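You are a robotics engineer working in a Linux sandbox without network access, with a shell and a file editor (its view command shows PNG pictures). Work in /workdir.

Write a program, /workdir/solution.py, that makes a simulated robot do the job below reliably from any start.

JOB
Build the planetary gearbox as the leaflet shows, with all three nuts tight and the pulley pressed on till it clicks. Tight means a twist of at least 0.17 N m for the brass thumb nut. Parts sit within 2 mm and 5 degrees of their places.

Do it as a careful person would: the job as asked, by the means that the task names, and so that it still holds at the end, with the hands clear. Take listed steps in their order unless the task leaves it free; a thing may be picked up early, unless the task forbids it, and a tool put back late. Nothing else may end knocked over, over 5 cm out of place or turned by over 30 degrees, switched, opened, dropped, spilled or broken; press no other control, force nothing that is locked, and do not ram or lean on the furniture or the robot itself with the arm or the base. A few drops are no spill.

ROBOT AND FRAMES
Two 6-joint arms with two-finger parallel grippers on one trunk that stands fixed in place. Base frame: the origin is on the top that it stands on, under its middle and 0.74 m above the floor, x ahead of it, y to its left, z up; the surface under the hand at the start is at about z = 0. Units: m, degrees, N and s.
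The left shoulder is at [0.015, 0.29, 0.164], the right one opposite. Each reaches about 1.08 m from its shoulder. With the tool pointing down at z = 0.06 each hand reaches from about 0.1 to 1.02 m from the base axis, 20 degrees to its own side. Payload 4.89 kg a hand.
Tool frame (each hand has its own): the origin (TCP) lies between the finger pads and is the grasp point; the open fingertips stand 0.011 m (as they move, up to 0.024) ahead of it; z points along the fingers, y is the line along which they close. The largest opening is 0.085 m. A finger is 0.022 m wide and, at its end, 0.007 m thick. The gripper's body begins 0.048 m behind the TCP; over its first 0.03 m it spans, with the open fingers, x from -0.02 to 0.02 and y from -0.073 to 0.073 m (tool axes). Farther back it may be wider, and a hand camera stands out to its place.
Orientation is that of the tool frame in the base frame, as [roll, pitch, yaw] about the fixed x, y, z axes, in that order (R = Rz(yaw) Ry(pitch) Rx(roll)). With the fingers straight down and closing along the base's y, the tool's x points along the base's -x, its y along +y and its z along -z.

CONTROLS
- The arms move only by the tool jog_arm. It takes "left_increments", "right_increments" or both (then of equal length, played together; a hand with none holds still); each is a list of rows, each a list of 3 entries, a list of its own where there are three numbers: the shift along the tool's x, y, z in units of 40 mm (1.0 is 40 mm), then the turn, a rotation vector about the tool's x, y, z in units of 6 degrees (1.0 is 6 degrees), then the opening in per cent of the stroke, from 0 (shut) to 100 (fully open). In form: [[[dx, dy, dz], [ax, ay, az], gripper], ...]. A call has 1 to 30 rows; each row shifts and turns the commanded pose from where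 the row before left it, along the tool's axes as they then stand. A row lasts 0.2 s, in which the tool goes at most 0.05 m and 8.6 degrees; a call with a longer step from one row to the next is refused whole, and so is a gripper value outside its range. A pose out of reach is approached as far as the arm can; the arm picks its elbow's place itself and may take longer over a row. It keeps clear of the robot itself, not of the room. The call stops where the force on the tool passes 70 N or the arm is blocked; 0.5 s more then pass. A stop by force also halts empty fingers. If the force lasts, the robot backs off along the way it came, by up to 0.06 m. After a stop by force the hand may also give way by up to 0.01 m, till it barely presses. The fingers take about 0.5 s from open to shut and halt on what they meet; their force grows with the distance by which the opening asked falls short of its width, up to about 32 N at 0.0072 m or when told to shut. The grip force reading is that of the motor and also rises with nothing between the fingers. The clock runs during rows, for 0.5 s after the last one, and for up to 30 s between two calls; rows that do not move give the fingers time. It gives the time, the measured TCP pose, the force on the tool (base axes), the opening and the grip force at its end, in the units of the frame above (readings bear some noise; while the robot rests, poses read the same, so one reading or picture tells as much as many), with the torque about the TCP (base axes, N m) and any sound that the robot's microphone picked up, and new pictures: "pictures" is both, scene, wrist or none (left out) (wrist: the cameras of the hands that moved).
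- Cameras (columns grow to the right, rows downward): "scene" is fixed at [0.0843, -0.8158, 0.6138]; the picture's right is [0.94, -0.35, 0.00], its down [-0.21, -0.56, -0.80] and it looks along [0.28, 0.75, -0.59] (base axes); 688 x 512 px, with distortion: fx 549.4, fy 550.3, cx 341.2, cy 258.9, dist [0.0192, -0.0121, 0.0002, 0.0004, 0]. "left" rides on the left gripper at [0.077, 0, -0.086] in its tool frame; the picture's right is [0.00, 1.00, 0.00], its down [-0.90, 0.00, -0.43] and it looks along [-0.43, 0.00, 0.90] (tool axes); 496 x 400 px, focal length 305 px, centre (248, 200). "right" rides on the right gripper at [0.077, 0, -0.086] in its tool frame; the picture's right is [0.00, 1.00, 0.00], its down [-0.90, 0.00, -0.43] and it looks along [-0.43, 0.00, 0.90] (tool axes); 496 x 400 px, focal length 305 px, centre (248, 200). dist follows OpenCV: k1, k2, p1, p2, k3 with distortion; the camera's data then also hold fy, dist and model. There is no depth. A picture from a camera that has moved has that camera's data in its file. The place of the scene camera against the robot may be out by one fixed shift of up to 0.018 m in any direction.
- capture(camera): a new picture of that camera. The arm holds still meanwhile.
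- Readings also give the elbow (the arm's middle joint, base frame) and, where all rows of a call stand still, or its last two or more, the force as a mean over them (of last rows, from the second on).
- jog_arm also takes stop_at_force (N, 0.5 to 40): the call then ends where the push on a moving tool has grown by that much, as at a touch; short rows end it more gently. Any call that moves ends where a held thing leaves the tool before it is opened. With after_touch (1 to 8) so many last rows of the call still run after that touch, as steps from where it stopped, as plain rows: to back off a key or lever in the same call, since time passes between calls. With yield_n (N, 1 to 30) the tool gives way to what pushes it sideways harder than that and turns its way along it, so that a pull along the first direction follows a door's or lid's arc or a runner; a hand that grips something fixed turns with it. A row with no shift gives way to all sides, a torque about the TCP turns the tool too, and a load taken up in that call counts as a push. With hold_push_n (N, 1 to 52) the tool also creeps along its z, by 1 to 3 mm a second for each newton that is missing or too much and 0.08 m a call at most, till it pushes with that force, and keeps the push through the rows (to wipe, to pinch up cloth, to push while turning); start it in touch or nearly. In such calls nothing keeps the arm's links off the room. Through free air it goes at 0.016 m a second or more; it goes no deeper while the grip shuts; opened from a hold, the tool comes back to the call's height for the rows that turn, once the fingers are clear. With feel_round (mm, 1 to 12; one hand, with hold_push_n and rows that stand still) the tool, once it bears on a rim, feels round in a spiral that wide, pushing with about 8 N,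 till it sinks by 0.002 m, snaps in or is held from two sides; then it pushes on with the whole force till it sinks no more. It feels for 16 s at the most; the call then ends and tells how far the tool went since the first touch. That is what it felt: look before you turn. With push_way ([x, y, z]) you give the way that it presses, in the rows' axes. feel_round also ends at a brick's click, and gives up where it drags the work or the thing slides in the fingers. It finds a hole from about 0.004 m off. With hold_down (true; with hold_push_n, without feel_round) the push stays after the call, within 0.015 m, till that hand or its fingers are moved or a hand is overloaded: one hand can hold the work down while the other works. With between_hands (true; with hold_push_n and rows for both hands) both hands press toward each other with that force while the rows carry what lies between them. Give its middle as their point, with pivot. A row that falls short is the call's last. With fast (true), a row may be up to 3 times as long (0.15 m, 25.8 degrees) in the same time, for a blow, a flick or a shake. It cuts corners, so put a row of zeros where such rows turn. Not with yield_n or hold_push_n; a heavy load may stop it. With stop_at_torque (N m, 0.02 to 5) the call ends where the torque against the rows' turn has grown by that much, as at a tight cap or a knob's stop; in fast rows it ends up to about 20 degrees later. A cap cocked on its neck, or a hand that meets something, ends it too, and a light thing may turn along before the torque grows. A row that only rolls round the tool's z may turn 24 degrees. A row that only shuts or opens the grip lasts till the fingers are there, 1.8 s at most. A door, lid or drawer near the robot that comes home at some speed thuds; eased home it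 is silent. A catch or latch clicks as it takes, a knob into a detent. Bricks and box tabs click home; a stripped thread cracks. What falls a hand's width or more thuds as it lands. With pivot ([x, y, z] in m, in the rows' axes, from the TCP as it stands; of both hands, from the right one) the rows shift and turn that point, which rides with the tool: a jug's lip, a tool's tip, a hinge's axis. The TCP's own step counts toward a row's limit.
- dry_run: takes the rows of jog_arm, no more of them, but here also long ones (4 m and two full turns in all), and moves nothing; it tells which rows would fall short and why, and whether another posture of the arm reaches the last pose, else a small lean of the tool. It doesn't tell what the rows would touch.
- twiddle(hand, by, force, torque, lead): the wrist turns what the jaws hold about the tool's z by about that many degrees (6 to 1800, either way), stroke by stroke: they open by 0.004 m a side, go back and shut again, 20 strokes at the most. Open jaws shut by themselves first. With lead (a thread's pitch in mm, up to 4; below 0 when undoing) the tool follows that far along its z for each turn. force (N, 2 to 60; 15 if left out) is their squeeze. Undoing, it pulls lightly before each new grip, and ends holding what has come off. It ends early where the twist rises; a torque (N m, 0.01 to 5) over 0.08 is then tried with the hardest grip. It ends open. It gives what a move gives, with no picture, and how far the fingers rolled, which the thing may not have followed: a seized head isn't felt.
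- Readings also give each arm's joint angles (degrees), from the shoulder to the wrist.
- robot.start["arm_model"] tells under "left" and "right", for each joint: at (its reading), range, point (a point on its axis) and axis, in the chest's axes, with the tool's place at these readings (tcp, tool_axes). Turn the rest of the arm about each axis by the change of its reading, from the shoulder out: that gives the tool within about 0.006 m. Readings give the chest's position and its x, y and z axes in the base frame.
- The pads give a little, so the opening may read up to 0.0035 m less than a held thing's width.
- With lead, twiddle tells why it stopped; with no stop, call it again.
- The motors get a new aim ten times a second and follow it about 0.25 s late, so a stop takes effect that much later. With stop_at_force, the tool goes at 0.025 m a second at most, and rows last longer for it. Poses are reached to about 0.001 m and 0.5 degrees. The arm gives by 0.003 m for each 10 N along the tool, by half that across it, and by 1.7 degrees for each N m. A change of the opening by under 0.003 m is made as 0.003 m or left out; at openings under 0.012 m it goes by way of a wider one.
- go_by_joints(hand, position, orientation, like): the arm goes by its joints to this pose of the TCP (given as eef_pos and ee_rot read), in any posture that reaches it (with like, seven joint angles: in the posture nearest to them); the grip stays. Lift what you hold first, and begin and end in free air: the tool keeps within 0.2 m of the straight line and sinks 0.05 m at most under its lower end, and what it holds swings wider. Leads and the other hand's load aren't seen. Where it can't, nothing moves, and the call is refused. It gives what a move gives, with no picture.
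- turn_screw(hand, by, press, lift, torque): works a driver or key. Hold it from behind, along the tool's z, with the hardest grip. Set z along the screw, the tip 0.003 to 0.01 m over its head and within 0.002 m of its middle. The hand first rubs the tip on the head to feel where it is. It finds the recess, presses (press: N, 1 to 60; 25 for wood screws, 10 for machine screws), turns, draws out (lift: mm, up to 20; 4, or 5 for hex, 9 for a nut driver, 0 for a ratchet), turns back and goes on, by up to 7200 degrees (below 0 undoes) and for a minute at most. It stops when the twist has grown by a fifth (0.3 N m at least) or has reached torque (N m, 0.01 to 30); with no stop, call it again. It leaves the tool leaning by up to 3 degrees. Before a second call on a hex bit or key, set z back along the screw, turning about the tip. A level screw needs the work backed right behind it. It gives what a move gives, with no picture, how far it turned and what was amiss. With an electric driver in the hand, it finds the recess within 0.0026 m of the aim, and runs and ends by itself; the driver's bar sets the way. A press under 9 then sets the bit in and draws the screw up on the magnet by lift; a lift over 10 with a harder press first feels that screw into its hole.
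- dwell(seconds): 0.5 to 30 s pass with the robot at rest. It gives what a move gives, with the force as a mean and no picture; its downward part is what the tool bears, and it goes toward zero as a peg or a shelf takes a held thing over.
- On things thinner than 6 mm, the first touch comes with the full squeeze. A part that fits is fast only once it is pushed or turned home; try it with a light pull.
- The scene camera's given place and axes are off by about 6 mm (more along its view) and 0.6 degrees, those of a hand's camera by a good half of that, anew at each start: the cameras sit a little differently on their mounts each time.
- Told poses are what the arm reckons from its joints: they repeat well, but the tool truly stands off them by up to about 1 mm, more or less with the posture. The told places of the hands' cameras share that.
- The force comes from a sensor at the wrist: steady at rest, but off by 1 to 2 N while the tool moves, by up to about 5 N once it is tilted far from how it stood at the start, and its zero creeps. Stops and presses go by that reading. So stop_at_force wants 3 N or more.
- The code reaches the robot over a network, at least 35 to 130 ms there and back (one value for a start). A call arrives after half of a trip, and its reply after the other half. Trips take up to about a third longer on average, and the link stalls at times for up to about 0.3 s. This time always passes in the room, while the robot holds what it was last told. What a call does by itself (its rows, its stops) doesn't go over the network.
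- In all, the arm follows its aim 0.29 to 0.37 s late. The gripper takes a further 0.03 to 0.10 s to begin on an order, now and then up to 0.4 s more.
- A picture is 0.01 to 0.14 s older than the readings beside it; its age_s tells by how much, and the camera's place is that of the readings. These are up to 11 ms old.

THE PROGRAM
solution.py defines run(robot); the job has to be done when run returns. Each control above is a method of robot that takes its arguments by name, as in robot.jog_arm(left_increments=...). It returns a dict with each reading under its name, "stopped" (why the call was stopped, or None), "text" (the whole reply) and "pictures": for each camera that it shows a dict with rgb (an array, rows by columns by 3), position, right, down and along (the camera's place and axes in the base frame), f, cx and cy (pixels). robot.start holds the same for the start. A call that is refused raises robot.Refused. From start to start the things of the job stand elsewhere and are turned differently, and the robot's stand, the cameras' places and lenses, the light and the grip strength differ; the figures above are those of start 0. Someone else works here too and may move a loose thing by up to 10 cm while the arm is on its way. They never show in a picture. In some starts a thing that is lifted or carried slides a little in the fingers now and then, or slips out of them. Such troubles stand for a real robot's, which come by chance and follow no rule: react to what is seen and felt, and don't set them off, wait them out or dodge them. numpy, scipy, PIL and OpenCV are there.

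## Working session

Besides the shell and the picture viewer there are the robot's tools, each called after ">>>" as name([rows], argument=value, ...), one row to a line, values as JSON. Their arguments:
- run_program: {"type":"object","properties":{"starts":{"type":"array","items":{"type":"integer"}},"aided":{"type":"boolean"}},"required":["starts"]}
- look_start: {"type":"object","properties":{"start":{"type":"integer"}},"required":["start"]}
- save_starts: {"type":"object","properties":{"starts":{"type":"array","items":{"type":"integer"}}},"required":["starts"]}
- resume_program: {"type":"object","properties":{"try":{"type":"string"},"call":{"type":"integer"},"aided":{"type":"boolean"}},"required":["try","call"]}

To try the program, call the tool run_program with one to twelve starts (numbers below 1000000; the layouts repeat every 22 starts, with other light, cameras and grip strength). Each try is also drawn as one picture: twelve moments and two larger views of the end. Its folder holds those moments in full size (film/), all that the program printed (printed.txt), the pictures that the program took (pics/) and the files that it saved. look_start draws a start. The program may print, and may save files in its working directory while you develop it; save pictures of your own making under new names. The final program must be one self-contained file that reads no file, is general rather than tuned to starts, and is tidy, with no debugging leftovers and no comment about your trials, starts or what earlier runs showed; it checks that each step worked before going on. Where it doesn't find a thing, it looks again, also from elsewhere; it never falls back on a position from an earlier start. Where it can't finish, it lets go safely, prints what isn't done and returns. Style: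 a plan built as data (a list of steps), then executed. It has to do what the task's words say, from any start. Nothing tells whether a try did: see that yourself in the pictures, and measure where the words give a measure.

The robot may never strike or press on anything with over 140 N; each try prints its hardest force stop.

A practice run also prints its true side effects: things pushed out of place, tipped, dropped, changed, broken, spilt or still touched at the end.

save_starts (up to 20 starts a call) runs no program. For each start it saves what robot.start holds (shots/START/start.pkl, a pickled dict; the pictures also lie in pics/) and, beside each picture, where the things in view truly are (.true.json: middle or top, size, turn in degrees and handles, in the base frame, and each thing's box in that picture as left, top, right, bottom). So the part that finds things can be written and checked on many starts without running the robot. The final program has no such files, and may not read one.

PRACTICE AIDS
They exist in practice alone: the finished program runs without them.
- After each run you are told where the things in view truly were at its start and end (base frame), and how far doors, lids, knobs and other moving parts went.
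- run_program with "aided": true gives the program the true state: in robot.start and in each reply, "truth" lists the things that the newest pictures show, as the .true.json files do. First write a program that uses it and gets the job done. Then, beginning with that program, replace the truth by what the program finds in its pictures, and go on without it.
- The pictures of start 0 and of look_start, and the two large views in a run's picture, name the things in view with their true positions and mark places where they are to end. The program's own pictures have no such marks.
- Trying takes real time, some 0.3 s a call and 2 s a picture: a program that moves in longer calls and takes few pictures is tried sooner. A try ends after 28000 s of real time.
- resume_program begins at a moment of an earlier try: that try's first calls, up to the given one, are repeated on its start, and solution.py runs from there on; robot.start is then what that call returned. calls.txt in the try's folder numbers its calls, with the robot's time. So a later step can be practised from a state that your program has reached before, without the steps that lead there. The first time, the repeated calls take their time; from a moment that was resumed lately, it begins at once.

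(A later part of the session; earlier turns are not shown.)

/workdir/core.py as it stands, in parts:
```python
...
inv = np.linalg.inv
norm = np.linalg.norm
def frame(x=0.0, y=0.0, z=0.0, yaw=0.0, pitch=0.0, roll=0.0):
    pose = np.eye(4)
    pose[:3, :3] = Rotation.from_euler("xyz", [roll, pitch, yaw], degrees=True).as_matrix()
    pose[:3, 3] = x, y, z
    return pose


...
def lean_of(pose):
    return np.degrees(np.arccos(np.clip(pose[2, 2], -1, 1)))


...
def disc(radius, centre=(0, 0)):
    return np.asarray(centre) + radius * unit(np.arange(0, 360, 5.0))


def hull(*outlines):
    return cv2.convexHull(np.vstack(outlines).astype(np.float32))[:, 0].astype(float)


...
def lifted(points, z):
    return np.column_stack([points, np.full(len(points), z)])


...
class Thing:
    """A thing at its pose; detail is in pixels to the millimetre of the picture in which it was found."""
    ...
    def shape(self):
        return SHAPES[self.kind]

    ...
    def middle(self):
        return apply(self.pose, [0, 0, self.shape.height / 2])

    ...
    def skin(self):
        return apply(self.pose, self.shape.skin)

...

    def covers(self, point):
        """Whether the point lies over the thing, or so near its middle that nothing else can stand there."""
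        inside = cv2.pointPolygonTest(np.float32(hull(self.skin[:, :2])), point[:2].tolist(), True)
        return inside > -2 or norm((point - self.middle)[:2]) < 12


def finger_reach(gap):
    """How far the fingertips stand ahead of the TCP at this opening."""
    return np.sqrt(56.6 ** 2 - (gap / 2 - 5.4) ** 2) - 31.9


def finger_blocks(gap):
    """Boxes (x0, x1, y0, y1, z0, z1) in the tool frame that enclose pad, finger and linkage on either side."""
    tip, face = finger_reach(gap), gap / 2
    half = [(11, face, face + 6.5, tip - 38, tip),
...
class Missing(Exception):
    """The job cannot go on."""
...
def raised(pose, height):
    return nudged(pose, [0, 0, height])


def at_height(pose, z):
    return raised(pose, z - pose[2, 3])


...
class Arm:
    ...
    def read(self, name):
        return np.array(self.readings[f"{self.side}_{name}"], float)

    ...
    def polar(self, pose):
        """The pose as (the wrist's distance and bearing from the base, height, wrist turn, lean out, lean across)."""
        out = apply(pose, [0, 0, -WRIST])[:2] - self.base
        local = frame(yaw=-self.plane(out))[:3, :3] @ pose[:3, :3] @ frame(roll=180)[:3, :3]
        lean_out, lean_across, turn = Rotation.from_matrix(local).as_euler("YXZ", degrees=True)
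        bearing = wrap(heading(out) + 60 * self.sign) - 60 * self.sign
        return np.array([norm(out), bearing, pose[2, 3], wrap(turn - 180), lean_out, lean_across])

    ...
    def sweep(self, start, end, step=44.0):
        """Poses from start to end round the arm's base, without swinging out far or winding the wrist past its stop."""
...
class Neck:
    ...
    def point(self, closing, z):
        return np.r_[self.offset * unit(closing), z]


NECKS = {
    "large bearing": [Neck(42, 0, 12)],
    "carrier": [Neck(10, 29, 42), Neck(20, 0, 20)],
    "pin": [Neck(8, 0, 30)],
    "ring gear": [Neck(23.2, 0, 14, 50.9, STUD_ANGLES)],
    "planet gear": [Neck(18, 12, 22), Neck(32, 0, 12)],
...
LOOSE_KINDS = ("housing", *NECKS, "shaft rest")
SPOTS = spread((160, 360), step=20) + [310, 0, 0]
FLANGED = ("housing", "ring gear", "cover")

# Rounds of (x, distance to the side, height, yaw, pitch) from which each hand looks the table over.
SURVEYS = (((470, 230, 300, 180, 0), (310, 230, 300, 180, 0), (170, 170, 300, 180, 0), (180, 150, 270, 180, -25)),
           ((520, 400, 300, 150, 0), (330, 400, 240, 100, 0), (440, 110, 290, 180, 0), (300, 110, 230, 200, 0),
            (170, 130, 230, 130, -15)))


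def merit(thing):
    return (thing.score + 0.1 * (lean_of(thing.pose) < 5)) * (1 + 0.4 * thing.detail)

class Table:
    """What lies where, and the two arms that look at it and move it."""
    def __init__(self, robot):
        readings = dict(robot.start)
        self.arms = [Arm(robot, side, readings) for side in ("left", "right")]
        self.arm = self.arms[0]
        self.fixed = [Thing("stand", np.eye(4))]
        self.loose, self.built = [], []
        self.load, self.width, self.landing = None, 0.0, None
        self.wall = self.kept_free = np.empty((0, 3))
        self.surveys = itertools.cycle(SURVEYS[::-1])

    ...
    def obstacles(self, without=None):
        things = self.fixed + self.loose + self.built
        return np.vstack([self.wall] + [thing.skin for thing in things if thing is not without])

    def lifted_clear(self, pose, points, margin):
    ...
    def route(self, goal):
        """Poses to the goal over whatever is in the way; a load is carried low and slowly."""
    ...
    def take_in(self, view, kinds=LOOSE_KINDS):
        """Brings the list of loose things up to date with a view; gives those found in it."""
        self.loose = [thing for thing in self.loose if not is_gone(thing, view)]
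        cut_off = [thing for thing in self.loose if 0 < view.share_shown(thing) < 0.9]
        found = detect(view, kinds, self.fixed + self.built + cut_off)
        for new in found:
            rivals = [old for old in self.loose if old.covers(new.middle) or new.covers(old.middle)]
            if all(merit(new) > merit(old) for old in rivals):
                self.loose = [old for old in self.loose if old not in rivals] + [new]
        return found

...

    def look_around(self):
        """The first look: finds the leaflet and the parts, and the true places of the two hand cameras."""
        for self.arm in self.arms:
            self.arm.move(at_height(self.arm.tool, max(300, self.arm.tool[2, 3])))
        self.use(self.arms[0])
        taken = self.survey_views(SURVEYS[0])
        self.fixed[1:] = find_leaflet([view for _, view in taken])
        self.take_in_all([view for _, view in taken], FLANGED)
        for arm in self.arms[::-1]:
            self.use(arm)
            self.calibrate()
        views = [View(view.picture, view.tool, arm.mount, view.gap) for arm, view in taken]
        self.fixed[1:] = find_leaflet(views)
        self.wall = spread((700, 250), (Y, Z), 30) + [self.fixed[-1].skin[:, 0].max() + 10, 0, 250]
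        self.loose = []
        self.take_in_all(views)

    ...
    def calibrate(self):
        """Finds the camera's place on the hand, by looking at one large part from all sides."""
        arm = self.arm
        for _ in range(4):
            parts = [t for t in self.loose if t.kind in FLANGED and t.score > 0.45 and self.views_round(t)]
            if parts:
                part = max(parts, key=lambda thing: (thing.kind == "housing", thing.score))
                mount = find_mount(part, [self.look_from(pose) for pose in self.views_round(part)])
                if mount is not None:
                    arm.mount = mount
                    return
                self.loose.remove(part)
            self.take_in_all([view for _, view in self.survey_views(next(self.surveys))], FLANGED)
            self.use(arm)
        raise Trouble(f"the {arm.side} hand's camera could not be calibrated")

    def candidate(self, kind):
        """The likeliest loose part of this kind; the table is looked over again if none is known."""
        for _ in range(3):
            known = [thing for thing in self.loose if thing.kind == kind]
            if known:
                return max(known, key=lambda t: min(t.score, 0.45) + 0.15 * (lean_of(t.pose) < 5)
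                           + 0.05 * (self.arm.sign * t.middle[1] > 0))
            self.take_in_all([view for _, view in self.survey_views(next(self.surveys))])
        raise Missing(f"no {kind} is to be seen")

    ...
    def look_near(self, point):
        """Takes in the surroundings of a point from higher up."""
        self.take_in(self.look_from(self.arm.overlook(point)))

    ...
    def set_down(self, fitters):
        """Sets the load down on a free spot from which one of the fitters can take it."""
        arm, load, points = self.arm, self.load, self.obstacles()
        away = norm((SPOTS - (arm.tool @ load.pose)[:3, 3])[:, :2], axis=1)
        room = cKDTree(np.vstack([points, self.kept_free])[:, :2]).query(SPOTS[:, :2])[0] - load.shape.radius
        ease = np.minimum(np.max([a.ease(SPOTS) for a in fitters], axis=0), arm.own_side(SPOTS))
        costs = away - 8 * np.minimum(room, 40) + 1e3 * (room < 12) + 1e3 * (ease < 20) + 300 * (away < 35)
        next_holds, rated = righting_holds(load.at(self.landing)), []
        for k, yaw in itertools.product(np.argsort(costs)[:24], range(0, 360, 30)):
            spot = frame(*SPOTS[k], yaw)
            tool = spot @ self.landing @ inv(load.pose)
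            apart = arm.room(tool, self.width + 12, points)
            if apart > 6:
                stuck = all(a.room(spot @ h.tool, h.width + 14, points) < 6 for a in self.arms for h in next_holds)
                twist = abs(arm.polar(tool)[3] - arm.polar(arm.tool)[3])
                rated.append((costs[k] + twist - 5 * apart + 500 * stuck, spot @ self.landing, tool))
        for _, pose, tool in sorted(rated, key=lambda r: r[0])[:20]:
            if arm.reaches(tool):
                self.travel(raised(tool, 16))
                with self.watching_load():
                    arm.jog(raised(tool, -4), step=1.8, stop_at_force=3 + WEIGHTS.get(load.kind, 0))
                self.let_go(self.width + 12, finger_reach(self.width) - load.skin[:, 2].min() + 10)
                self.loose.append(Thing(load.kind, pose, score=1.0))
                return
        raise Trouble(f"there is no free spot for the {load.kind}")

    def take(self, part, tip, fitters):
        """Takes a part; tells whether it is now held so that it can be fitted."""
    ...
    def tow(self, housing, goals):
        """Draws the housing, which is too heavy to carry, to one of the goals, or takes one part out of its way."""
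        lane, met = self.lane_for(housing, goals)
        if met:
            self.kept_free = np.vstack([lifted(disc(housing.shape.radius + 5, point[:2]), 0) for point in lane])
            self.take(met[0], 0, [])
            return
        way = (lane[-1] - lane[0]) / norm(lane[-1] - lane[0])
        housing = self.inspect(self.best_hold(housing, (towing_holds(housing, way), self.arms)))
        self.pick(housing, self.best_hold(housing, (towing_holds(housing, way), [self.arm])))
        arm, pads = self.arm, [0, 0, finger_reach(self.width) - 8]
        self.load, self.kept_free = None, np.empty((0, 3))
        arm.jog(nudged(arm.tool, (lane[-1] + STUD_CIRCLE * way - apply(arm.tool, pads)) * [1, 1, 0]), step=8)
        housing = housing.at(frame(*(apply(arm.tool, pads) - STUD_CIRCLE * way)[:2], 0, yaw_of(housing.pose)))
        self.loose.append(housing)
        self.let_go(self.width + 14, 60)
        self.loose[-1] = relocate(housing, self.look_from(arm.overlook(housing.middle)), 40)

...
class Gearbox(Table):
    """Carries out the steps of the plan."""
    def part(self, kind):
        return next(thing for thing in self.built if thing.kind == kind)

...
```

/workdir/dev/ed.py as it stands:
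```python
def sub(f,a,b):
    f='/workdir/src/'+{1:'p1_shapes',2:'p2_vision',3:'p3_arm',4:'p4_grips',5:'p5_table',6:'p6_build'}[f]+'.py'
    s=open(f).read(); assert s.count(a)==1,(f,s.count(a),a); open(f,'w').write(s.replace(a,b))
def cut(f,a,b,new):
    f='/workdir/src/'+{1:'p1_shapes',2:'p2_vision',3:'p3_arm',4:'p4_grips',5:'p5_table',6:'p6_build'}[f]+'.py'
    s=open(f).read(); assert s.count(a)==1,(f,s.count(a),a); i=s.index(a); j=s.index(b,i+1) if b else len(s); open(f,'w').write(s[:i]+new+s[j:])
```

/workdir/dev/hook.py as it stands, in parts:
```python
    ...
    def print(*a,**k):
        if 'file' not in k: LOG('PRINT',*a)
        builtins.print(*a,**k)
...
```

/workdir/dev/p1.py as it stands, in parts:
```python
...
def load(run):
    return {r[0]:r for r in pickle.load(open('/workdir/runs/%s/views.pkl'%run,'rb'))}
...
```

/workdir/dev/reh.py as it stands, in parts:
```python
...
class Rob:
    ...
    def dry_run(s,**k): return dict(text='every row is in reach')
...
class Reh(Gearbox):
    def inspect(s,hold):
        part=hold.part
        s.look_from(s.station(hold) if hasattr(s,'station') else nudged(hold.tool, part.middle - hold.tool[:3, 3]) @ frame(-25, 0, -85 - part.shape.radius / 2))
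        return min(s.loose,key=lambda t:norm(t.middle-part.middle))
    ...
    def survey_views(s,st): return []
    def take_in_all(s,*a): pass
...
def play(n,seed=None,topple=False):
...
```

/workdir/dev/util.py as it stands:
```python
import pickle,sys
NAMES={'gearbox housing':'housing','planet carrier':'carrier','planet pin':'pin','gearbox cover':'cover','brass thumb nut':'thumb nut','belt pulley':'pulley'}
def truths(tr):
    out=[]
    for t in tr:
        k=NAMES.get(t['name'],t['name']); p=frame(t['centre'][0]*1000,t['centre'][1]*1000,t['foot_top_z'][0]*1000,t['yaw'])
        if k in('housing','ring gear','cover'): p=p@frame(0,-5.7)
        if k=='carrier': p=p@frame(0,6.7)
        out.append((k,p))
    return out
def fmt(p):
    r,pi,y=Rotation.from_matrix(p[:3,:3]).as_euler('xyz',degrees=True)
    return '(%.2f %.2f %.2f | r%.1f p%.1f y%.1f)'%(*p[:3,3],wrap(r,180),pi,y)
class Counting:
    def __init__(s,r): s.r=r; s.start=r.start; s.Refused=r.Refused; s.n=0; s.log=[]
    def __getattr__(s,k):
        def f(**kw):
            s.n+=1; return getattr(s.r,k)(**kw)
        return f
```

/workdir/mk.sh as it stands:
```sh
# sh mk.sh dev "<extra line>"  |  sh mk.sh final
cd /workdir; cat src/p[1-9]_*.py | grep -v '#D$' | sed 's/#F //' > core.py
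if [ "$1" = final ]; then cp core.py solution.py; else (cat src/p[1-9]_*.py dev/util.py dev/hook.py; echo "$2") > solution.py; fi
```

```bash
cd /workdir/dev && python3 - <<'E'
from ed import *
cut(1,'    def covers(self, point):','def finger_reach','''    def covers(self, point):
        """Whether the point lies over the thing, or so near its middle that nothing else can stand there."""
        inside = cv2.pointPolygonTest(np.float32(hull(self.skin[:, :2])), point[:2].tolist(), True)
        return inside > -2 or norm((point - self.middle)[:2]) < 12

    def excludes(self, other):
        """Whether the two cannot both be where they were seen."""
        small, large = sorted((self, other), key=lambda thing: thing.shape.radius)
        if large.kind == "ring gear" and norm((small.middle - large.middle)[:2]) + small.shape.radius < 42:
            return False
        return large.covers(small.middle) or small.covers(large.middle)


''')
sub(5,"if old.covers(new.middle) or new.covers(old.middle)]","if old.excludes(new)]")
sub(5,'''        return np.vstack([self.wall] + [thing.skin for thing in things if thing is not without])
''','''        bounds = [self.wall, self.kept_free] if self.load else [self.wall]
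        return np.vstack(bounds + [thing.skin for thing in things if thing is not without])
''')
sub(5,"cKDTree(np.vstack([points, self.kept_free])[:, :2])","cKDTree(points[:, :2])")
sub(5,'''                self.loose.append(Thing(load.kind, pose, score=1.0))
''','''                self.loose.append(Thing(load.kind, pose, score=1.0))
                self.kept_free = NO_POINTS
''')
sub(5,"self.wall = self.kept_free = np.empty((0, 3))","self.wall = self.kept_free = NO_POINTS")
sub(5,"self.load, self.kept_free = None, np.empty((0, 3))","self.load, self.kept_free = None, NO_POINTS")
sub(5,'''FLANGED = ("housing", "ring gear", "cover")
''','''FLANGED = ("housing", "ring gear", "cover")
NO_POINTS = np.empty((0, 3))
''')
sub(5,'''(170, 130, 230, 130, -15)))
''','''(170, 130, 230, 130, -15)))

# Where to look for a missing part, in this order: all over the table, or under one of the wide parts.
HIDING_PLACES = ("table", "carrier", "table", "cover", "ring gear", "table")
''')
sub(5,'''            self.take_in_all([view for _, view in self.survey_views(next(self.surveys))], FLANGED)
''','''            self.survey(FLANGED)
''')
sub(5,'''    def look_around(self):''','''    def survey(self, kinds=LOOSE_KINDS):
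        """Looks the table over again, from other stations than the last time."""
        self.take_in_all([view for _, view in self.survey_views(next(self.surveys))], kinds)

    def look_around(self):''')
cut(5,'    def candidate(self, kind):','    def inspect','''    def lying(self, kind):
        return [thing for thing in self.loose if thing.kind == kind]

    def candidate(self, kind):
        """The likeliest loose part of this kind; it is searched for if none is known."""
        for place in HIDING_PLACES:
            if self.lying(kind):
                break
            if place == "table":
                self.survey()
            elif self.lying(place):
                self.look_under(self.candidate(place))
        if not self.lying(kind):
            raise Missing(f"no {kind} is to be seen")
        return max(self.lying(kind), key=lambda thing: min(thing.score, 0.45) + 0.15 * (lean_of(thing.pose) < 5)
                   + 0.05 * (self.arm.sign * thing.middle[1] > 0))

    def look_under(self, part):
        """Lifts the part well clear of its place, sets it down elsewhere and looks at where it stood."""
        self.kept_free = np.vstack([lifted(disc(r, part.middle[:2]), 20) for r in (10, part.shape.radius)])
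        self.take(part, 0, [])
        self.look_near(part.middle)

''')
E
cd .. && sh mk.sh dev "QUICK()" && cat > dev/over.py <<'E'
# how near the carried part comes to the gearbox on its way to the look station
import reh
from reh import *
R=[]
_t=Table.travel
def travel(s,goal,look=False):
    if s.load and s.built and look:
        way=s.route(goal); c=s.built[0].middle[:2]
        d=[norm((p@s.load.pose)[:2,3]-c) for p in way]
        R.append((s.load.kind,min(d),np.mean(np.array(d)<58),len(d),d[-1]))
    return _t(s,goal,look)
Table.travel=travel
for n in range(22): play(n)
import collections
for k in NECKS:
    r=[x for x in R if x[0]==k]
    print(k,len(r),'share of carries within 58: %.2f'%np.mean([x[1]<58 for x in r]),'share of path %.2f'%np.mean([x[2] for x in r]),'rows %.0f'%np.mean([x[3] for x in r]),'end %.0f'%np.min([x[4] for x in r]))
E
cd dev && timeout 560 python3 over.py
```

```text
large bearing 21 share of carries within 58: 0.10 share of path 0.01 rows 13 end 81
carrier 22 share of carries within 58: 0.68 share of path 0.17 rows 18 end 0
pin 66 share of carries within 58: 0.14 share of path 0.04 rows 14 end 64
ring gear 22 share of carries within 58: 0.14 share of path 0.04 rows 13 end 97
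planet gear 66 share of carries within 58: 0.02 share of path 0.00 rows 14 end 76
sun gear 22 share of carries within 58: 0.14 share of path 0.02 rows 14 end 73
cover 22 share of carries within 58: 0.36 share of path 0.07 rows 26 end 0
thumb nut 66 share of carries within 58: 0.06 share of path 0.01 rows 14 end 71
small bearing 22 share of carries within 58: 0.05 share of path 0.01 rows 15 end 76
pulley 22 share of carries within 58: 0.00 share of path 0.00 rows 14 end 77
```

```bash
cd /workdir && sh mk.sh dev "QUICK(); STOP=4"
```

```text
(no output)
```

>>> run_program(starts=[232,254], aided=true)

```text
start 232: the program ran to its end; ended at 227 s after 92 calls; force stops 0; side effects: gb low bearing is still touched; picture: runs/022_start232/film.png
truly, at the start (base frame, m): gearbox housing middle [0.241, 0.016, 0.034], turned -178.0 degrees; large bearing middle [0.22, 0.33, 0.006], turned 10.0 degrees; planet carrier middle [0.227, 0.328, 0.021], turned 74.0 degrees; planet pin middle [0.496, 0.278, 0.015], turned 164.0 degrees; planet gear middle [0.359, 0.062, 0.011], turned 24.0 degrees; planet pin middle [0.197, 0.123, 0.015], turned 110.0 degrees; planet gear middle [0.194, -0.091, 0.011], turned -73.0 degrees; planet pin middle [0.45, 0.276, 0.015], turned 46.0 degrees; planet gear middle [0.208, 0.179, 0.011], turned -40.0 degrees; ring gear middle [0.358, -0.17, 0.007], turned 26.0 degrees; sun gear middle [0.121, -0.067, 0.03], turned 139.0 degrees; gearbox cover middle [0.341, -0.353, 0.014], turned -87.0 degrees; small bearing middle [0.214, -0.335, 0.005], turned -96.0 degrees; brass thumb nut middle [0.226, -0.222, 0.007], turned -169.0 degrees; brass thumb nut middle [0.432, -0.325, 0.007], turned -98.0 degrees; brass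 thumb nut middle [0.431, 0.023, 0.007], turned -33.0 degrees
truly, at the end (base frame, m): large bearing middle [0.457, 0.604, 0.281], turned 35.0 degrees; planet carrier middle [0.397, 0.357, 0.021], turned 74.0 degrees; planet pin middle [0.496, 0.278, 0.015], turned 164.0 degrees; planet gear middle [0.359, 0.062, 0.011], turned 24.0 degrees; planet pin middle [0.45, 0.276, 0.015], turned 46.0 degrees; planet gear middle [0.208, 0.179, 0.011], turned -40.0 degrees; ring gear middle [0.358, -0.17, 0.007], turned 26.0 degrees; sun gear middle [0.121, -0.067, 0.03], turned 139.0 degrees; gearbox cover middle [0.341, -0.353, 0.014], turned -87.0 degrees; brass thumb nut middle [0.432, -0.325, 0.007], turned -98.0 degrees; brass thumb nut middle [0.431, 0.023, 0.007], turned -33.0 degrees
large bearing: the left arm fell short; trying again
large bearing: the left arm fell short; trying again
large bearing: the left arm fell short; trying again
large bearing: the left arm fell short; trying again
large bearing: the left arm fell short; trying again
large bearing: the left arm fell short; trying again
large bearing: the left arm fell short; trying again
large bearing: the left arm fell short; trying again
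large bearing: the left arm fell short; trying again
large bearing: the left arm fell short; trying again
large bearing: the left arm fell short; trying again
large bearing: the left arm fell short; trying again
Stopped: the left arm fell short. Not done: large bearing, carrier, pin, pin, pin, ring gear, planet gear, planet gear, planet gear, sun gear, cover, thumb nut, thumb nut, thumb nut, small bearing, pulley, pulley.
while withdrawing: the left arm fell short

start 254: the program ran to its end; ended at 318 s after 117 calls; force stops 0; side effects: none; picture: runs/022_start254/film.png
truly, at the start (base frame, m): gearbox housing middle [0.241, 0.016, 0.034], turned -178.0 degrees; large bearing middle [0.22, 0.33, 0.006], turned 10.0 degrees; planet carrier middle [0.227, 0.328, 0.021], turned 74.0 degrees; planet pin middle [0.496, 0.278, 0.015], turned 164.0 degrees; planet gear middle [0.359, 0.062, 0.011], turned 24.0 degrees; planet pin middle [0.197, 0.123, 0.015], turned 110.0 degrees; planet gear middle [0.194, -0.091, 0.011], turned -73.0 degrees; planet pin middle [0.45, 0.276, 0.015], turned 46.0 degrees; planet gear middle [0.208, 0.179, 0.011], turned -40.0 degrees; ring gear middle [0.358, -0.17, 0.007], turned 26.0 degrees; sun gear middle [0.121, -0.067, 0.03], turned 139.0 degrees; gearbox cover middle [0.341, -0.352, 0.014], turned -87.0 degrees; small bearing middle [0.214, -0.335, 0.005], turned -96.0 degrees; brass thumb nut middle [0.226, -0.222, 0.007], turned -169.0 degrees; brass thumb nut middle [0.433, -0.325, 0.007], turned -98.0 degrees; brass thumb nut middle [0.431, 0.023, 0.007], turned -33.0 degrees
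truly, at the end (base frame, m): gearbox housing middle [0.241, 0.016, 0.034], turned -178.0 degrees; planet carrier middle [0.247, 0.018, 0.022], turned 61.0 degrees; planet pin middle [0.241, 0.049, 0.039], turned 107.0 degrees; planet gear middle [0.359, 0.062, 0.011], turned 24.0 degrees; planet pin middle [0.197, 0.123, 0.015], turned 110.0 degrees; planet pin middle [0.45, 0.276, 0.015], turned 46.0 degrees; planet gear middle [0.208, 0.179, 0.011], turned -40.0 degrees; brass thumb nut middle [0.431, 0.023, 0.007], turned -33.0 degrees
Stopped: dev stop. Not done: pin, pin, ring gear, planet gear, planet gear, planet gear, sun gear, cover, thumb nut, thumb nut, thumb nut, small bearing, pulley, pulley.
```

```bash
cd /workdir && grep -v "found" runs/022_start232/log.txt | cut -c1-330 | head -40; echo; grep -v "found" runs/022_start254/log.txt | cut -c1-250 | head -40
```

```text
[16 54s 40r] calibration housing (240.48 22.17 0.00 | r0.0 p0.0 y61.6) (79.36 1.32 -88.46 | r-25.7 p0.3 y89.8) [0.59 0.61 0.58 0.61]
[21 80s 58r] calibration housing (240.92 21.98 0.00 | r0.0 p0.0 y61.5) (73.77 -0.50 -85.26 | r-25.4 p0.3 y90.1) [0.7  0.63 0.68 0.68]
[21 80s 69r] ===== 0 housing
[21 80s 69r] ===== 1 large bearing
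[36 151s 121r] hold left (221.22 330.61 58.06 | r0.0 p-25.0 y-166.0) 10 14 relay part (220.65 330.46 0.00 | r0.0 p0.0 y74.0)
[39 158s 123r] grip 10.0 38.0 err (-0.32 0.29 -0.41 | r0.1 p0.1 y-0.3) None
[42 166s 131r] set down carrier (390.00 360.00 0.00 | r-0.0 p0.0 y74.0) err (-0.02 -0.73 -0.45 | r0.2 p0.0 y0.2)
[49 177s 140r] hold left (221.15 330.33 26.15 | r0.0 p-25.0 y-166.6) 42 14 relay part (220.60 330.20 0.00 | r0.0 p0.0 y-1.6)
[52 185s 144r] grip 42.0 37.4 err (-0.38 0.21 0.10 | r0.1 p0.0 y0.1) None
[54 186s 146r] short (221.40 330.60 33.70 | r0.1 p-25.0 y-166.6) (390.84 240.24 41.90 | r0.1 p-25.0 y-166.7) [-15.9 -19.6   0.  152.9 108.3  90.9  -2.3] []
[55 188s 147r] PRINT large bearing: the left arm fell short; trying again
[57 189s 149r] short (220.50 330.30 32.80 | r0.1 p-25.0 y-166.6) (390.84 240.24 41.90 | r0.1 p-25.0 y-166.7) [-15.8 -19.7   0.  153.1 108.5  90.9  -2.2] []
[58 190s 150r] PRINT large bearing: the left arm fell short; trying again
[60 192s 152r] short (221.50 330.80 43.00 | r0.1 p-25.0 y-166.6) (390.84 240.24 41.90 | r0.1 p-25.0 y-166.7) [-15.9 -21.5   0.  152.  105.6  90.9  -2.3] []
[61 193s 153r] PRINT large bearing: the left arm fell short; trying again
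[63 195s 155r] short (221.40 330.80 42.90 | r0.1 p-25.0 y-166.6) (390.84 240.24 41.90 | r0.1 p-25.0 y-166.7) [-15.9 -21.5   0.  152.  105.6  90.9  -2.3] []
[64 196s 156r] PRINT large bearing: the left arm fell short; trying again
[66 198s 158r] short (221.40 330.80 43.00 | r0.1 p-25.0 y-166.6) (390.84 240.24 41.90 | r0.1 p-25.0 y-166.7) [-15.9 -21.5   0.  152.  105.6  90.9  -2.3] []
[67 199s 160r] PRINT large bearing: the left arm fell short; trying again
[69 200s 162r] short (221.40 330.80 42.90 | r0.1 p-25.0 y-166.6) (390.84 240.24 41.90 | r0.1 p-25.0 y-166.7) [-15.9 -21.5   0.  152.  105.6  90.9  -2.3] []
[70 202s 162r] PRINT large bearing: the left arm fell short; trying again
[72 203s 164r] short (221.40 330.80 43.00 | r0.1 p-25.0 y-166.6) (390.84 240.24 41.90 | r0.1 p-25.0 y-166.7) [-15.9 -21.5   0.  152.  105.6  90.9  -2.3] []
[73 204s 165r] PRINT large bearing: the left arm fell short; trying again
[75 206s 167r] short (221.40 330.80 42.90 | r0.1 p-25.0 y-166.6) (390.84 240.24 41.90 | r0.1 p-25.0 y-166.7) [-15.9 -21.5   0.  152.  105.6  90.9  -2.3] []
[76 207s 168r] PRINT large bearing: the left arm fell short; trying again
[78 209s 170r] short (221.40 330.80 42.90 | r0.1 p-25.0 y-166.6) (390.84 240.24 41.90 | r0.1 p-25.0 y-166.7) [-15.9 -21.5   0.  152.  105.6  90.9  -2.3] []
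[79 210s 171r] PRINT large bearing: the left arm fell short; trying again
[81 211s 174r] short (221.40 330.80 42.90 | r0.1 p-25.0 y-166.6) (390.84 240.24 41.90 | r0.1 p-25.0 y-166.7) [-15.9 -21.5   0.  152.  105.6  90.9  -2.3] []
[82 212s 174r] PRINT large bearing: the left arm fell short; trying again
[84 214s 176r] short (221.30 330.70 44.70 | r0.1 p-25.0 y-166.6) (390.84 240.24 41.90 | r0.1 p-25.0 y-166.7) [-15.9 -21.8   0.  151.9 105.1  90.9  -2.3] []
[85 215s 177r] PRINT large bearing: the left arm fell short; trying again
[87 217s 180r] short (221.20 330.50 45.90 | r0.1 p-25.0 y-166.6) (390.84 240.24 41.90 | r0.1 p-25.0 y-166.7) [-15.9 -22.    0.  151.8 104.8  90.9  -2.3] []
[88 218s 181r] PRINT large bearing: the left arm fell short; trying again
[88 218s 181r] PRINT Stopped: the left arm fell short. Not done: large bearing, carrier, pin, pin, pin, ring gear, planet gear, planet gear, planet gear, sun gear, cover, thumb nut, thumb nut, thumb nut, small bearing, pulley, pulley.
[90 220s 183r] short (221.10 330.60 46.90 | r0.1 p-25.0 y-166.6) (390.84 240.24 41.90 | r0.1 p-25.0 y-166.7) [-15.9 -22.3   0.  151.6 104.4  90.9  -2.3] []
[91 221s 184r] PRINT while withdrawing: the left arm fell short

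[16 52s 39r] calibration housing (240.93 22.06 0.00 | r0.0 p0.0 y61.8) (80.73 2.09 -90.12 | r-25.2 p-0.1 y90.0) [0.64 0.67 0.67 0.66]
[21 78s 56r] calibration housing (240.85 21.86 0.00 | r0.0 p0.0 y62.3) (73.47 -3.99 -78.52 | r-25.5 p-0.4 y89.6) [0.67 0.59 0.65 0.66]
[21 78s 68r] ===== 0 housing
[21 78s 68r] ===== 1 large bearing
[37 149s 122r] hold left (220.91 330.26 58.06 | r0.0 p-25.0 y179.9) 10 14 relay part (220.32 330.26 0.00 | r0.0 p0.0 y74.9)
[40 157s 125r] grip 10.1 26.4 err (0.34 -0.36 0.01 | r0.1 p-0.4 y0.2) None
[43 164s 132r] set down carrier (390.00 360.00 0.00 | r-0.0 p0.0 y74.9) err (2.12 0.10 -4.20 | r0.1 p-0.3 y-0.4)
[50 175s 142r] hold left (220.53 330.41 26.15 | r0.0 p-25.0 y-169.6) 42 14 relay part (219.97 330.31 0.00 | r0.0 p0.0 y-4.6)
[53 182s 145r] grip 42.0 27.0 err (0.17 -0.37 0.36 | r0.3 p-0.1 y0.0) None
[56 189s 152r] set down large bearing (410.00 180.00 0.00 | r0.0 p0.0 y-34.6) err (-0.37 -0.08 -0.29 | r-0.0 p0.2 y0.1)
[61 194s 157r] hold left (409.72 180.02 29.31 | r0.0 p0.0 y165.4) 42 14 direct part (409.72 180.02 0.00 | r0.0 p0.0 y0.4)
[64 200s 161r] grip 41.5 26.8 err (-0.35 0.17 -0.89 | r0.0 p-0.2 y-0.2) None
[65 204s 164r] held (0.46 0.00 30.20 | r0.1 p-0.2 y165.2) best (0.86 0.27 30.20 | r0.1 p-0.2 y165.2) other (-0.04 0.31 31.00 | r-0.3 p1.2 y165.2) [0.68 0.7 ] ([0.3, 0.077, 0.091], [0.085, 0.097], -39.0, 0) [299.7  77.6  91.1]
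[65 204s 164r] gearbox by housing (-0.70 -1.33 0.00 | r0.0 p0.0 y0.4) 0.64
[67 210s 168r] lowered (0.37 -0.14 -3.70 | r0.1 p-0.1 y0.1) [ 0.5 -0.8  0.1]
[68 213s 173r] rubbed 0.7 (0.08 0.07 -0.20 | r0.0 p0.1 y0.0) [-1.5  3.3  6.1]
[69 214s 174r] lowered (0.38 -0.14 -2.70 | r0.1 p-0.1 y0.1) [-0.3 -0.8 -0.6]
[70 217s 178r] rubbed 1.4 (0.76 0.02 -0.90 | r0.0 p0.0 y0.0) [-1.8  1.2  8.7]
[71 219s 180r] lowered (-0.57 0.23 -0.50 | r0.0 p-0.0 y0.1) [ 0.5  0.  -1.5]
[74 223s 184r] gearbox by housing (0.33 1.18 0.00 | r0.0 p0.0 y0.2) 0.6
[74 223s 184r] placed (0.76 0.04 0.10 | r0.1 p-0.0 y-0.0) 0.78 ([0.241, 0.021, 0.018], [0.007, 0.028], -91.0, 10)
[74 223s 184r] ===== 2 carrier
[77 228s 188r] hold left (389.45 360.12 55.20 | r0.0 p0.0 y-161.8) 10 14 direct part (389.45 360.12 0.00 | r-0.0 p0.0 y78.2)
[80 233s 190r] grip 10.1 27.0 err (-0.39 0.38 0.50 | r-0.2 p-0.2 y0.0) None
[81 239s 196r] held (0.58 0.00 54.70 | r0.1 p-0.3 y120.0) best (-0.46 0.15 56.15 | r-0.0 p-0.1 y119.6) other (-0.71 0.27 56.45 | r-0.1 p0.2 y119.5) [0.55 0.55] ([0.328, 0.023, 0.106], [0.085, 0.128], 62.0, 1) [322.5  26.2 106.3]
[81 239s 196r] gearbox by housing (-0.35 -0.96 0.00 | r0.0 p0.0 y-0.2) 0.64
[84 244s 200r] lowered (0.15 0.95 -19.15 | r0.0 p0.1 y-0.0) [ 0.3  0.9 -1.5]
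[85 248s 204r] rubbed 0.7 (-0.68 -1.27 -4.60 | r-0.2 p-0.1 y0.0) [1.2 2.3 4.7]
[86 249s 206r] lowered (-0.60 -0.29 -14.35 | r0.1 p0.0 y0.1) [ 0.7  0.3 -0.2]
[87 252s 210r] rubbed 0.7 (0.30 0.72 -1.30 | r-0.0 p-0.0 y0.3) [-0.9  1.1  4. ]
[88 253s 211r] lowered (-0.22 0.32 -12.35 | r0.1 p0.0 y-0.2) [ 0.1  0.  -0.5]
[89 256s 215r] rubbed 0.7 (-0.13 0.04 -1.80 | r-0.1 p0.0 y-0.1) [1.1 1.7 4.2]
[90 258s 217r] lowered (-0.32 0.21 -9.75 | r0.2 p0.1 y-0.1) [ 0.2  0.2 -2. ]
[91 261s 221r] rubbed 0.7 (0.47 0.01 -7.10 | r0.1 p-0.2 y-0.2) [-0.6  2.5  6.1]
[92 262s 222r] lowered (-0.42 0.49 -2.65 | r0.0 p0.1 y0.1) [0.  0.5 1.1]
[93 266s 226r] rubbed 0.7 (0.05 -0.08 -0.20 | r-0.1 p-0.0 y0.2) [2.2 2.  5. ]
[94 267s 228r] lowered (-0.33 0.69 -2.45 | r0.0 p0.0 y-0.1) [ 0.  -0.2  0.5]
[95 270s 233r] rubbed 1.4 (0.02 -0.44 -4.80 | r-0.2 p-0.0 y-0.2) [1.3 2.  8.6]
[96 271s 235r] lowered (-0.53 0.57 2.35 | r0.1 p-0.2 y0.1) [1.1 1.8 8.4]
[99 276s 239r] gearbox by housing (0.38 0.53 0.00 | r0.0 p0.0 y0.1) 0.62
```

View /workdir/runs/022_start232/film.png

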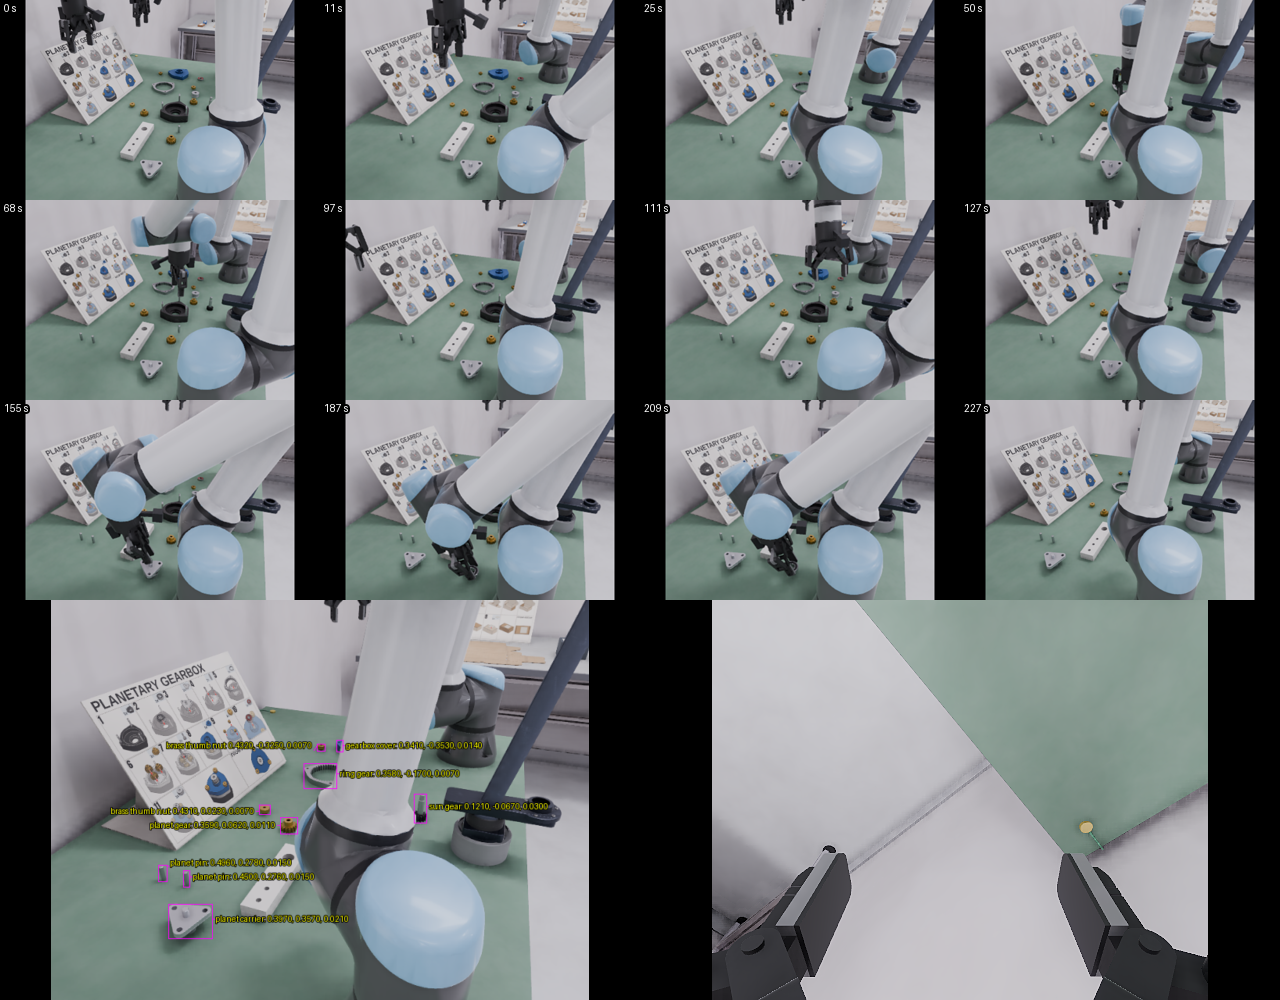

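```bash
cd /workdir && for r in runs/01[6-9]_* runs/02*; do [ -f $r/log.txt ] && awk '/===== 1 /{f=1} /===== 2 /{f=0} f' $r/log.txt | sed -E 's/^\[[^]]*\] //' | awk -v r=$(basename $r) 'BEGIN{printf "%s",r} /^grip/{printf " g%s",$3} /^gearbox by/{printf " m%s,%s",$4,$5} /^lowered/{printf " L%.1f",$4} /^rubbed/{printf " R"} /^felt/{printf " FEEL"} /^placed/{printf " P%s,%s,%s %s %s %s %s",$2,$3,$4,$9,$(NF-3),$(NF-2),$NF} END{print ""}'; done | cut -c1-200; sed -n 50,58p runs/022_start232/calls.txt
```

```text
016_start13 gerr gerr m(0.34,-0.40 L0.1 m(0.47,-0.27 P(-0.05,0.21,-0.06 0.91 [0.008, 0.02], 0)
016_start21 gerr gerr m(-0.33,0.11 L-3.3 R L-2.5 R L-1.4 m(-0.18,-0.01 P(-0.22,0.04,-0.04 0.91 [0.008, 0.02], 0)
016_start6 gerr gerr m(0.56,-1.49 L-3.6 R L0.2 m(0.56,-0.00 P(-0.10,-0.12,-0.02 0.91 [0.008, 0.02], 0)
016_start8
017_start14 g41.6 m(0.61,0.38 L0.1 m(0.45,0.13 P(0.02,0.24,0.04 0.86 [0.008, 0.02], 0)
017_start15 g28.6 m(-0.70,1.53 L-3.7 R L-0.1 m(0.16,-0.65 P(0.11,-0.21,-0.02 0.91 [0.008, 0.02], 0)
017_start16 g25.0 g24.2 m(-1.03,0.83 L0.5 m(0.27,-0.33 P(-0.27,0.23,-0.05 0.91 [0.008, 0.02], 0)
017_start8
018_start30
018_start52
018_start8
019_start30 g30.4 m(3.79,5.70 m(0.00,0.00 L-0.0 m(0.12,0.03 P(-0.02,-0.25,-0.01 0.88 [0.008, 0.02], 0)
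019_start8 g38.7 m(4.58,6.09 m(0.00,0.00 L-4.2 R L-0.2 m(0.01,0.07 P(0.22,-0.10,-0.05 0.91 [0.008, 0.02], 0)
020_start0 g0.5 g31.8 m(0.28,-0.59 L-3.7 R L-3.1 R L-3.0 FEEL L0.7 m(-0.28,0.24 P(0.08,0.39,-0.08 0.91 [0.008, 0.02], 0)
020_start10 g31.0 m(0.39,0.09 L-4.4 R L-0.1 m(0.19,-0.19 P(0.06,-0.02,-0.01 0.88 [0.008, 0.02], 0)
020_start11 g27.8 m(-0.28,-0.72 L-4.3 R L-2.6 R L-2.5 R L-2.0 FEEL L0.6 m(-0.39,0.57 P(-0.22,0.14,0.04 0.87 [0.008, 0.02], 0)
020_start30 g30.9 m(0.44,-0.14 L0.3 m(-0.22,0.22 P(0.38,0.14,0.00 0.88 [0.008, 0.02], 0)
020_start37 g33.7 g41.7 m(-1.58,1.69 L-4.2 R L-3.2 R L-3.2 FEEL L0.3 m(0.88,0.18 P(-0.24,0.19,-0.04 0.92 [0.008, 0.02], 0)
020_start4 g30.9 m(1.06,-0.09 L-4.4 R L-2.4 R L-2.5 R L-2.2 FEEL L-0.3 m(-0.23,0.63 P(0.16,0.42,-0.07 0.89 [0.008, 0.02], 0)
020_start7 g43.7 g43.8 m(-0.34,1.52 L-3.7 R L-0.1 m(-0.39,-0.13 P(0.01,-0.37,0.05 0.89 [0.008, 0.02], 0)
020_start9 g39.0 m(0.28,-1.11 L-4.3 R L-0.1 m(-0.32,0.42 P(0.24,0.04,-0.03 0.91 [0.008, 0.02], 0)
021_start199 g36.8 m(0.69,-0.63 L-3.8 R L-2.8 R L-2.8 FEEL L0.2 m(-0.40,0.45 P(0.17,0.30,-0.08 0.92 [0.008, 0.02], 0)
021_start200 g25.9 m(1.17,0.17 L-0.2 m(-0.41,0.06 P(0.13,0.20,-0.05 0.91 [0.008, 0.02], 0)
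021_start201 g40.4 m(0.34,-0.79 L-4.6 R L-3.3 R L-2.3 FEEL L0.7 m(0.60,0.18 P(-0.20,0.39,0.06 0.88 [0.008, 0.02], 0)
021_start203 g41.6 m(-0.69,-0.74 L-3.6 R L-2.6 R L-2.6 FEEL L0.2 m(-0.20,0.47 P(-0.11,0.24,-0.05 0.9 [0.008, 0.02], 0)
021_start204 g36.3 g36.4 m(0.15,-0.71 L-4.0 R L-2.5 R L0.2 m(-0.21,0.30 P(-0.02,0.00,-0.06 0.91 [0.008, 0.02], 0)
021_start209 g30.1 m(-0.46,0.64 L0.5 m(-0.48,-0.19 P(-0.31,-0.33,0.02 0.88 [0.008, 0.02], 0)
021_start210
021_start213 g23.0 m(0.39,-0.52 L-0.2 m(-0.14,0.45 P(0.34,0.06,-0.03 0.89 [0.008, 0.02], 0)
021_start215 g23.9 m(1.14,-1.11 L-3.8 R L-2.9 R L-2.7 FEEL L0.2 m(-0.14,0.70 P(-0.01,0.32,-0.07 0.91 [0.008, 0.02], 0)
021_start216 g26.7 g33.0 m(0.95,-0.96 L-3.9 R L-3.2 R L-3.0 FEEL L0.2 m(0.00,0.56 P(-0.14,-0.08,-0.08 0.91 [0.008, 0.02], 0)
021_start217 g32.3 g32.7 m(-0.42,0.44 L-0.0 m(0.26,0.28 P(-0.37,0.03,-0.09 0.92 [0.008, 0.02], 0)
021_start218 g39.2 m(0.94,-0.11 L0.0 m(0.24,-0.79 P(-0.13,0.23,-0.04 0.89 [0.008, 0.02], 0)
022_start232 g38.0 g37.4
022_start254 g26.4 g27.0 g26.8 m(-0.70,-1.33 L-3.7 R L-2.7 R L-0.5 m(0.33,1.18 P(0.76,0.04,0.10 0.78 [0.007, 0.028], 10)
50 180.6 s jog_arm
51 182.9 s jog_arm
52 184.7 s jog_arm
53 185.4 s dry_run
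54 186.4 s jog_arm
55 187.5 s jog_arm
56 188.2 s dry_run
57 189.2 s jog_arm
58 190.3 s jog_arm
```

```bash
cd /workdir && cat > /tmp/t.py <<'E'
exec(open('/workdir/core.py').read().split('def run(robot)')[0])
import pickle
exec(open('/workdir/dev/util.py').read())
def run(robot):
    robot.start['arm_model']=pickle.load(open('/workdir/shots/0/start.pkl','rb'))['arm_model']
    g=Gearbox(robot); a=g.arm; a.opening=0
    print(fmt(a.tool),a.polar(a.tool).round(1),a.read('joint angles'))
    print({k:robot.start['arm_model']['left'][k] for k in ('range',)})
    goal=frame(390.84,240.24,41.9,-166.7,-25,180)
    print(a.polar(goal).round(1))
    way=[raised(a.tool,16)]+[at_height(p,42) for p in a.sweep(a.tool,goal,20)]
    for p in way: print(fmt(p),a.polar(p).round(0))
    rows=a.rows(way,32,8.4)
    print(robot.dry_run(left_increments=rows)['text'])
    print(robot.jog_arm(left_increments=rows)['text'])
E
cp /tmp/t.py solution.py
```

```text
(no output)
```

>>> resume_program(try="022_start232", call=52, aided=true)

```text
start 232: the program ran to its end; ended at 188 s after 2 calls; force stops 0; side effects: gb nest was pushed out of place; gb low bearing is still touched; gb nest is still touched; picture: runs/023_start232/film.png
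truly, at the start (base frame, m): gearbox housing middle [0.241, 0.016, 0.034], turned -178.0 degrees; large bearing middle [0.22, 0.33, 0.006], turned 10.0 degrees; planet carrier middle [0.227, 0.328, 0.021], turned 74.0 degrees; planet pin middle [0.496, 0.278, 0.015], turned 164.0 degrees; planet gear middle [0.359, 0.062, 0.011], turned 24.0 degrees; planet pin middle [0.197, 0.123, 0.015], turned 110.0 degrees; planet gear middle [0.194, -0.091, 0.011], turned -73.0 degrees; planet pin middle [0.45, 0.276, 0.015], turned 46.0 degrees; planet gear middle [0.208, 0.179, 0.011], turned -40.0 degrees; ring gear middle [0.358, -0.17, 0.007], turned 26.0 degrees; sun gear middle [0.121, -0.067, 0.03], turned 139.0 degrees; gearbox cover middle [0.341, -0.353, 0.014], turned -87.0 degrees; small bearing middle [0.214, -0.335, 0.005], turned -96.0 degrees; brass thumb nut middle [0.226, -0.222, 0.007], turned -169.0 degrees; brass thumb nut middle [0.432, -0.325, 0.007], turned -98.0 degrees; brass thumb nut middle [0.431, 0.023, 0.007], turned -33.0 degrees
truly, at the end (base frame, m): gearbox housing middle [0.241, 0.016, 0.034], turned -178.0 degrees; large bearing middle [0.389, 0.241, 0.02], turned 10.0 degrees; planet carrier middle [0.397, 0.357, 0.021], turned 74.0 degrees; planet pin middle [0.496, 0.278, 0.015], turned 164.0 degrees; planet gear middle [0.359, 0.062, 0.011], turned 24.0 degrees; planet pin middle [0.197, 0.123, 0.015], turned 110.0 degrees; planet gear middle [0.194, -0.091, 0.011], turned -73.0 degrees; planet pin middle [0.45, 0.276, 0.015], turned 46.0 degrees; planet gear middle [0.208, 0.179, 0.011], turned -40.0 degrees; ring gear middle [0.358, -0.17, 0.007], turned 26.0 degrees; gearbox cover middle [0.341, -0.353, 0.014], turned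 -87.0 degrees; brass thumb nut middle [0.226, -0.222, 0.007], turned -169.0 degrees; brass thumb nut middle [0.432, -0.325, 0.007], turned -98.0 degrees; brass thumb nut middle [0.431, 0.023, 0.007], turned -33.0 degrees; belt pulley middle [0.203, -0.161, 0.008], turned -156.0 degrees; shaft rest middle [0.388, 0.178, 0.011], turned -141.0 degrees
(221.50 330.50 25.90 | r0.1 p-25.0 y-166.7) [ 2.69e+02 -1.41e+01  2.59e+01 -7.00e-01  2.50e+01  2.00e-01] [-15.9 -18.    0.  153.7 110.8  90.9  -2.3]
{'range': [[-170.0, 170.0], [-95.0, 112.0], [0.0, 0.0], [2.0, 164.0], [-66.0, 273.0], [-170.0, 170.0], [-175.0, 175.0]]}
[457.9 -20.   41.9  15.6  24.   -7.2]
(221.50 330.50 41.90 | r0.1 p-25.0 y-166.7) [269. -14.  42.  -1.  25.   0.]
(239.10 324.57 42.00 | r0.1 p-24.9 y-167.5) [288. -15.  42.   1.  25.  -1.]
(256.62 317.76 42.00 | r0.1 p-24.8 y-168.0) [307. -15.  42.   3.  25.  -1.]
(274.02 310.18 42.00 | r0.1 p-24.8 y-168.3) [326. -16.  42.   4.  25.  -2.]
(291.28 301.89 42.00 | r0.0 p-24.7 y-168.4) [345. -16.  42.   6.  25.  -3.]
(308.37 292.97 42.00 | r0.0 p-24.7 y-168.4) [363. -17.  42.   7.  25.  -3.]
(325.27 283.46 42.00 | r0.0 p-24.7 y-168.2) [382. -18.  42.   9.  24.  -4.]
(341.98 273.41 42.00 | r0.0 p-24.8 y-168.0) [401. -18.  42.  11.  24.  -5.]
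(358.48 262.83 42.00 | r0.0 p-24.8 y-167.6) [420. -19.  42.  12.  24.  -6.]
(374.77 251.77 42.00 | r0.0 p-24.9 y-167.2) [439. -19.  42.  14.  24.  -6.]
(390.84 240.24 42.00 | r0.0 p-25.0 y-166.7) [458. -20.  42.  16.  24.  -7.]
every row is in reach
time_s: 187.7
left_eef_pos: [0.3902, 0.241, 0.0402]
left_ee_rot: [-179.9, -25.1, -166.6]
left_wrist_force: [-1.6, 1.3, 0.7]
left_wrist_torque: [-0.03, 0.03, -0.01]
left_grip_width: 0.042
left_grasp_force: 37.4
left_joint angles: [2.8, 10.0, 0.0, 126.1, 111.9, 83.2, 14.7]
left_elbow: [0.133, 0.409, 0.5831]
right_eef_pos: [0.4505, -0.6005, 0.2989]
right_ee_rot: [179.8, -0.2, 140.0]
right_wrist_force: [-0.3, 0.3, 0.4]
right_wrist_torque: [-0.03, -0.04, 0.03]
right_grip_width: 0.0852
right_grasp_force: 0.2
right_joint angles: [-43.1, -10.9, 0.0, 106.8, 95.6, 89.8, -3.1]
right_elbow: [0.006, -0.36, 0.5809]
left joints allow a turn about the tool's z of: [190.0, -160.0]
chest position: [-0.0001, 0.0, 0.1638]
chest axes: [[1.0, -0.0001, 0.0], [0.0001, 1.0, 0.0], [0.0, 0.0, 1.0]]
```

```bash
cd /workdir && cat > solution.py <<'E'
exec(open('/workdir/core.py').read().split('def run(robot)')[0])
import pickle
exec(open('/workdir/dev/util.py').read())
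def run(robot):
    robot.start['arm_model']=pickle.load(open('/workdir/shots/0/start.pkl','rb'))['arm_model']
    g=Gearbox(robot); a=g.arm; a.opening=0
    S=pickle.load(open('/workdir/runs/022_start232/state1.pkl','rb'))
    for k in('fixed','loose','built'): setattr(g,k,[Thing(*t) for t in S[k]])
    g.wall=S['wall']; g.lying('carrier')[0].pose=frame(390,360,0,74)
    g.load=Thing('large bearing',inv(a.tool)@frame(220.6,330.2,0,-1.6)); g.width=42
    goal=frame(390.84,240.24,41.9,-166.7,-25,180)
    way=g.route(goal)
    for p in way: print(fmt(p),a.polar(p).round(0))
    rows=a.rows(way,32,8.4)+[[[0,0,0],[0,0,0],0]]
    print(len(rows),np.round([r[0]+r[1] for r in rows],2))
    print(robot.dry_run(left_increments=rows)['text'])
    r=robot.jog_arm(left_increments=rows)
    print(r['stopped'],r['text'])
E
```

```text
(no output)
```

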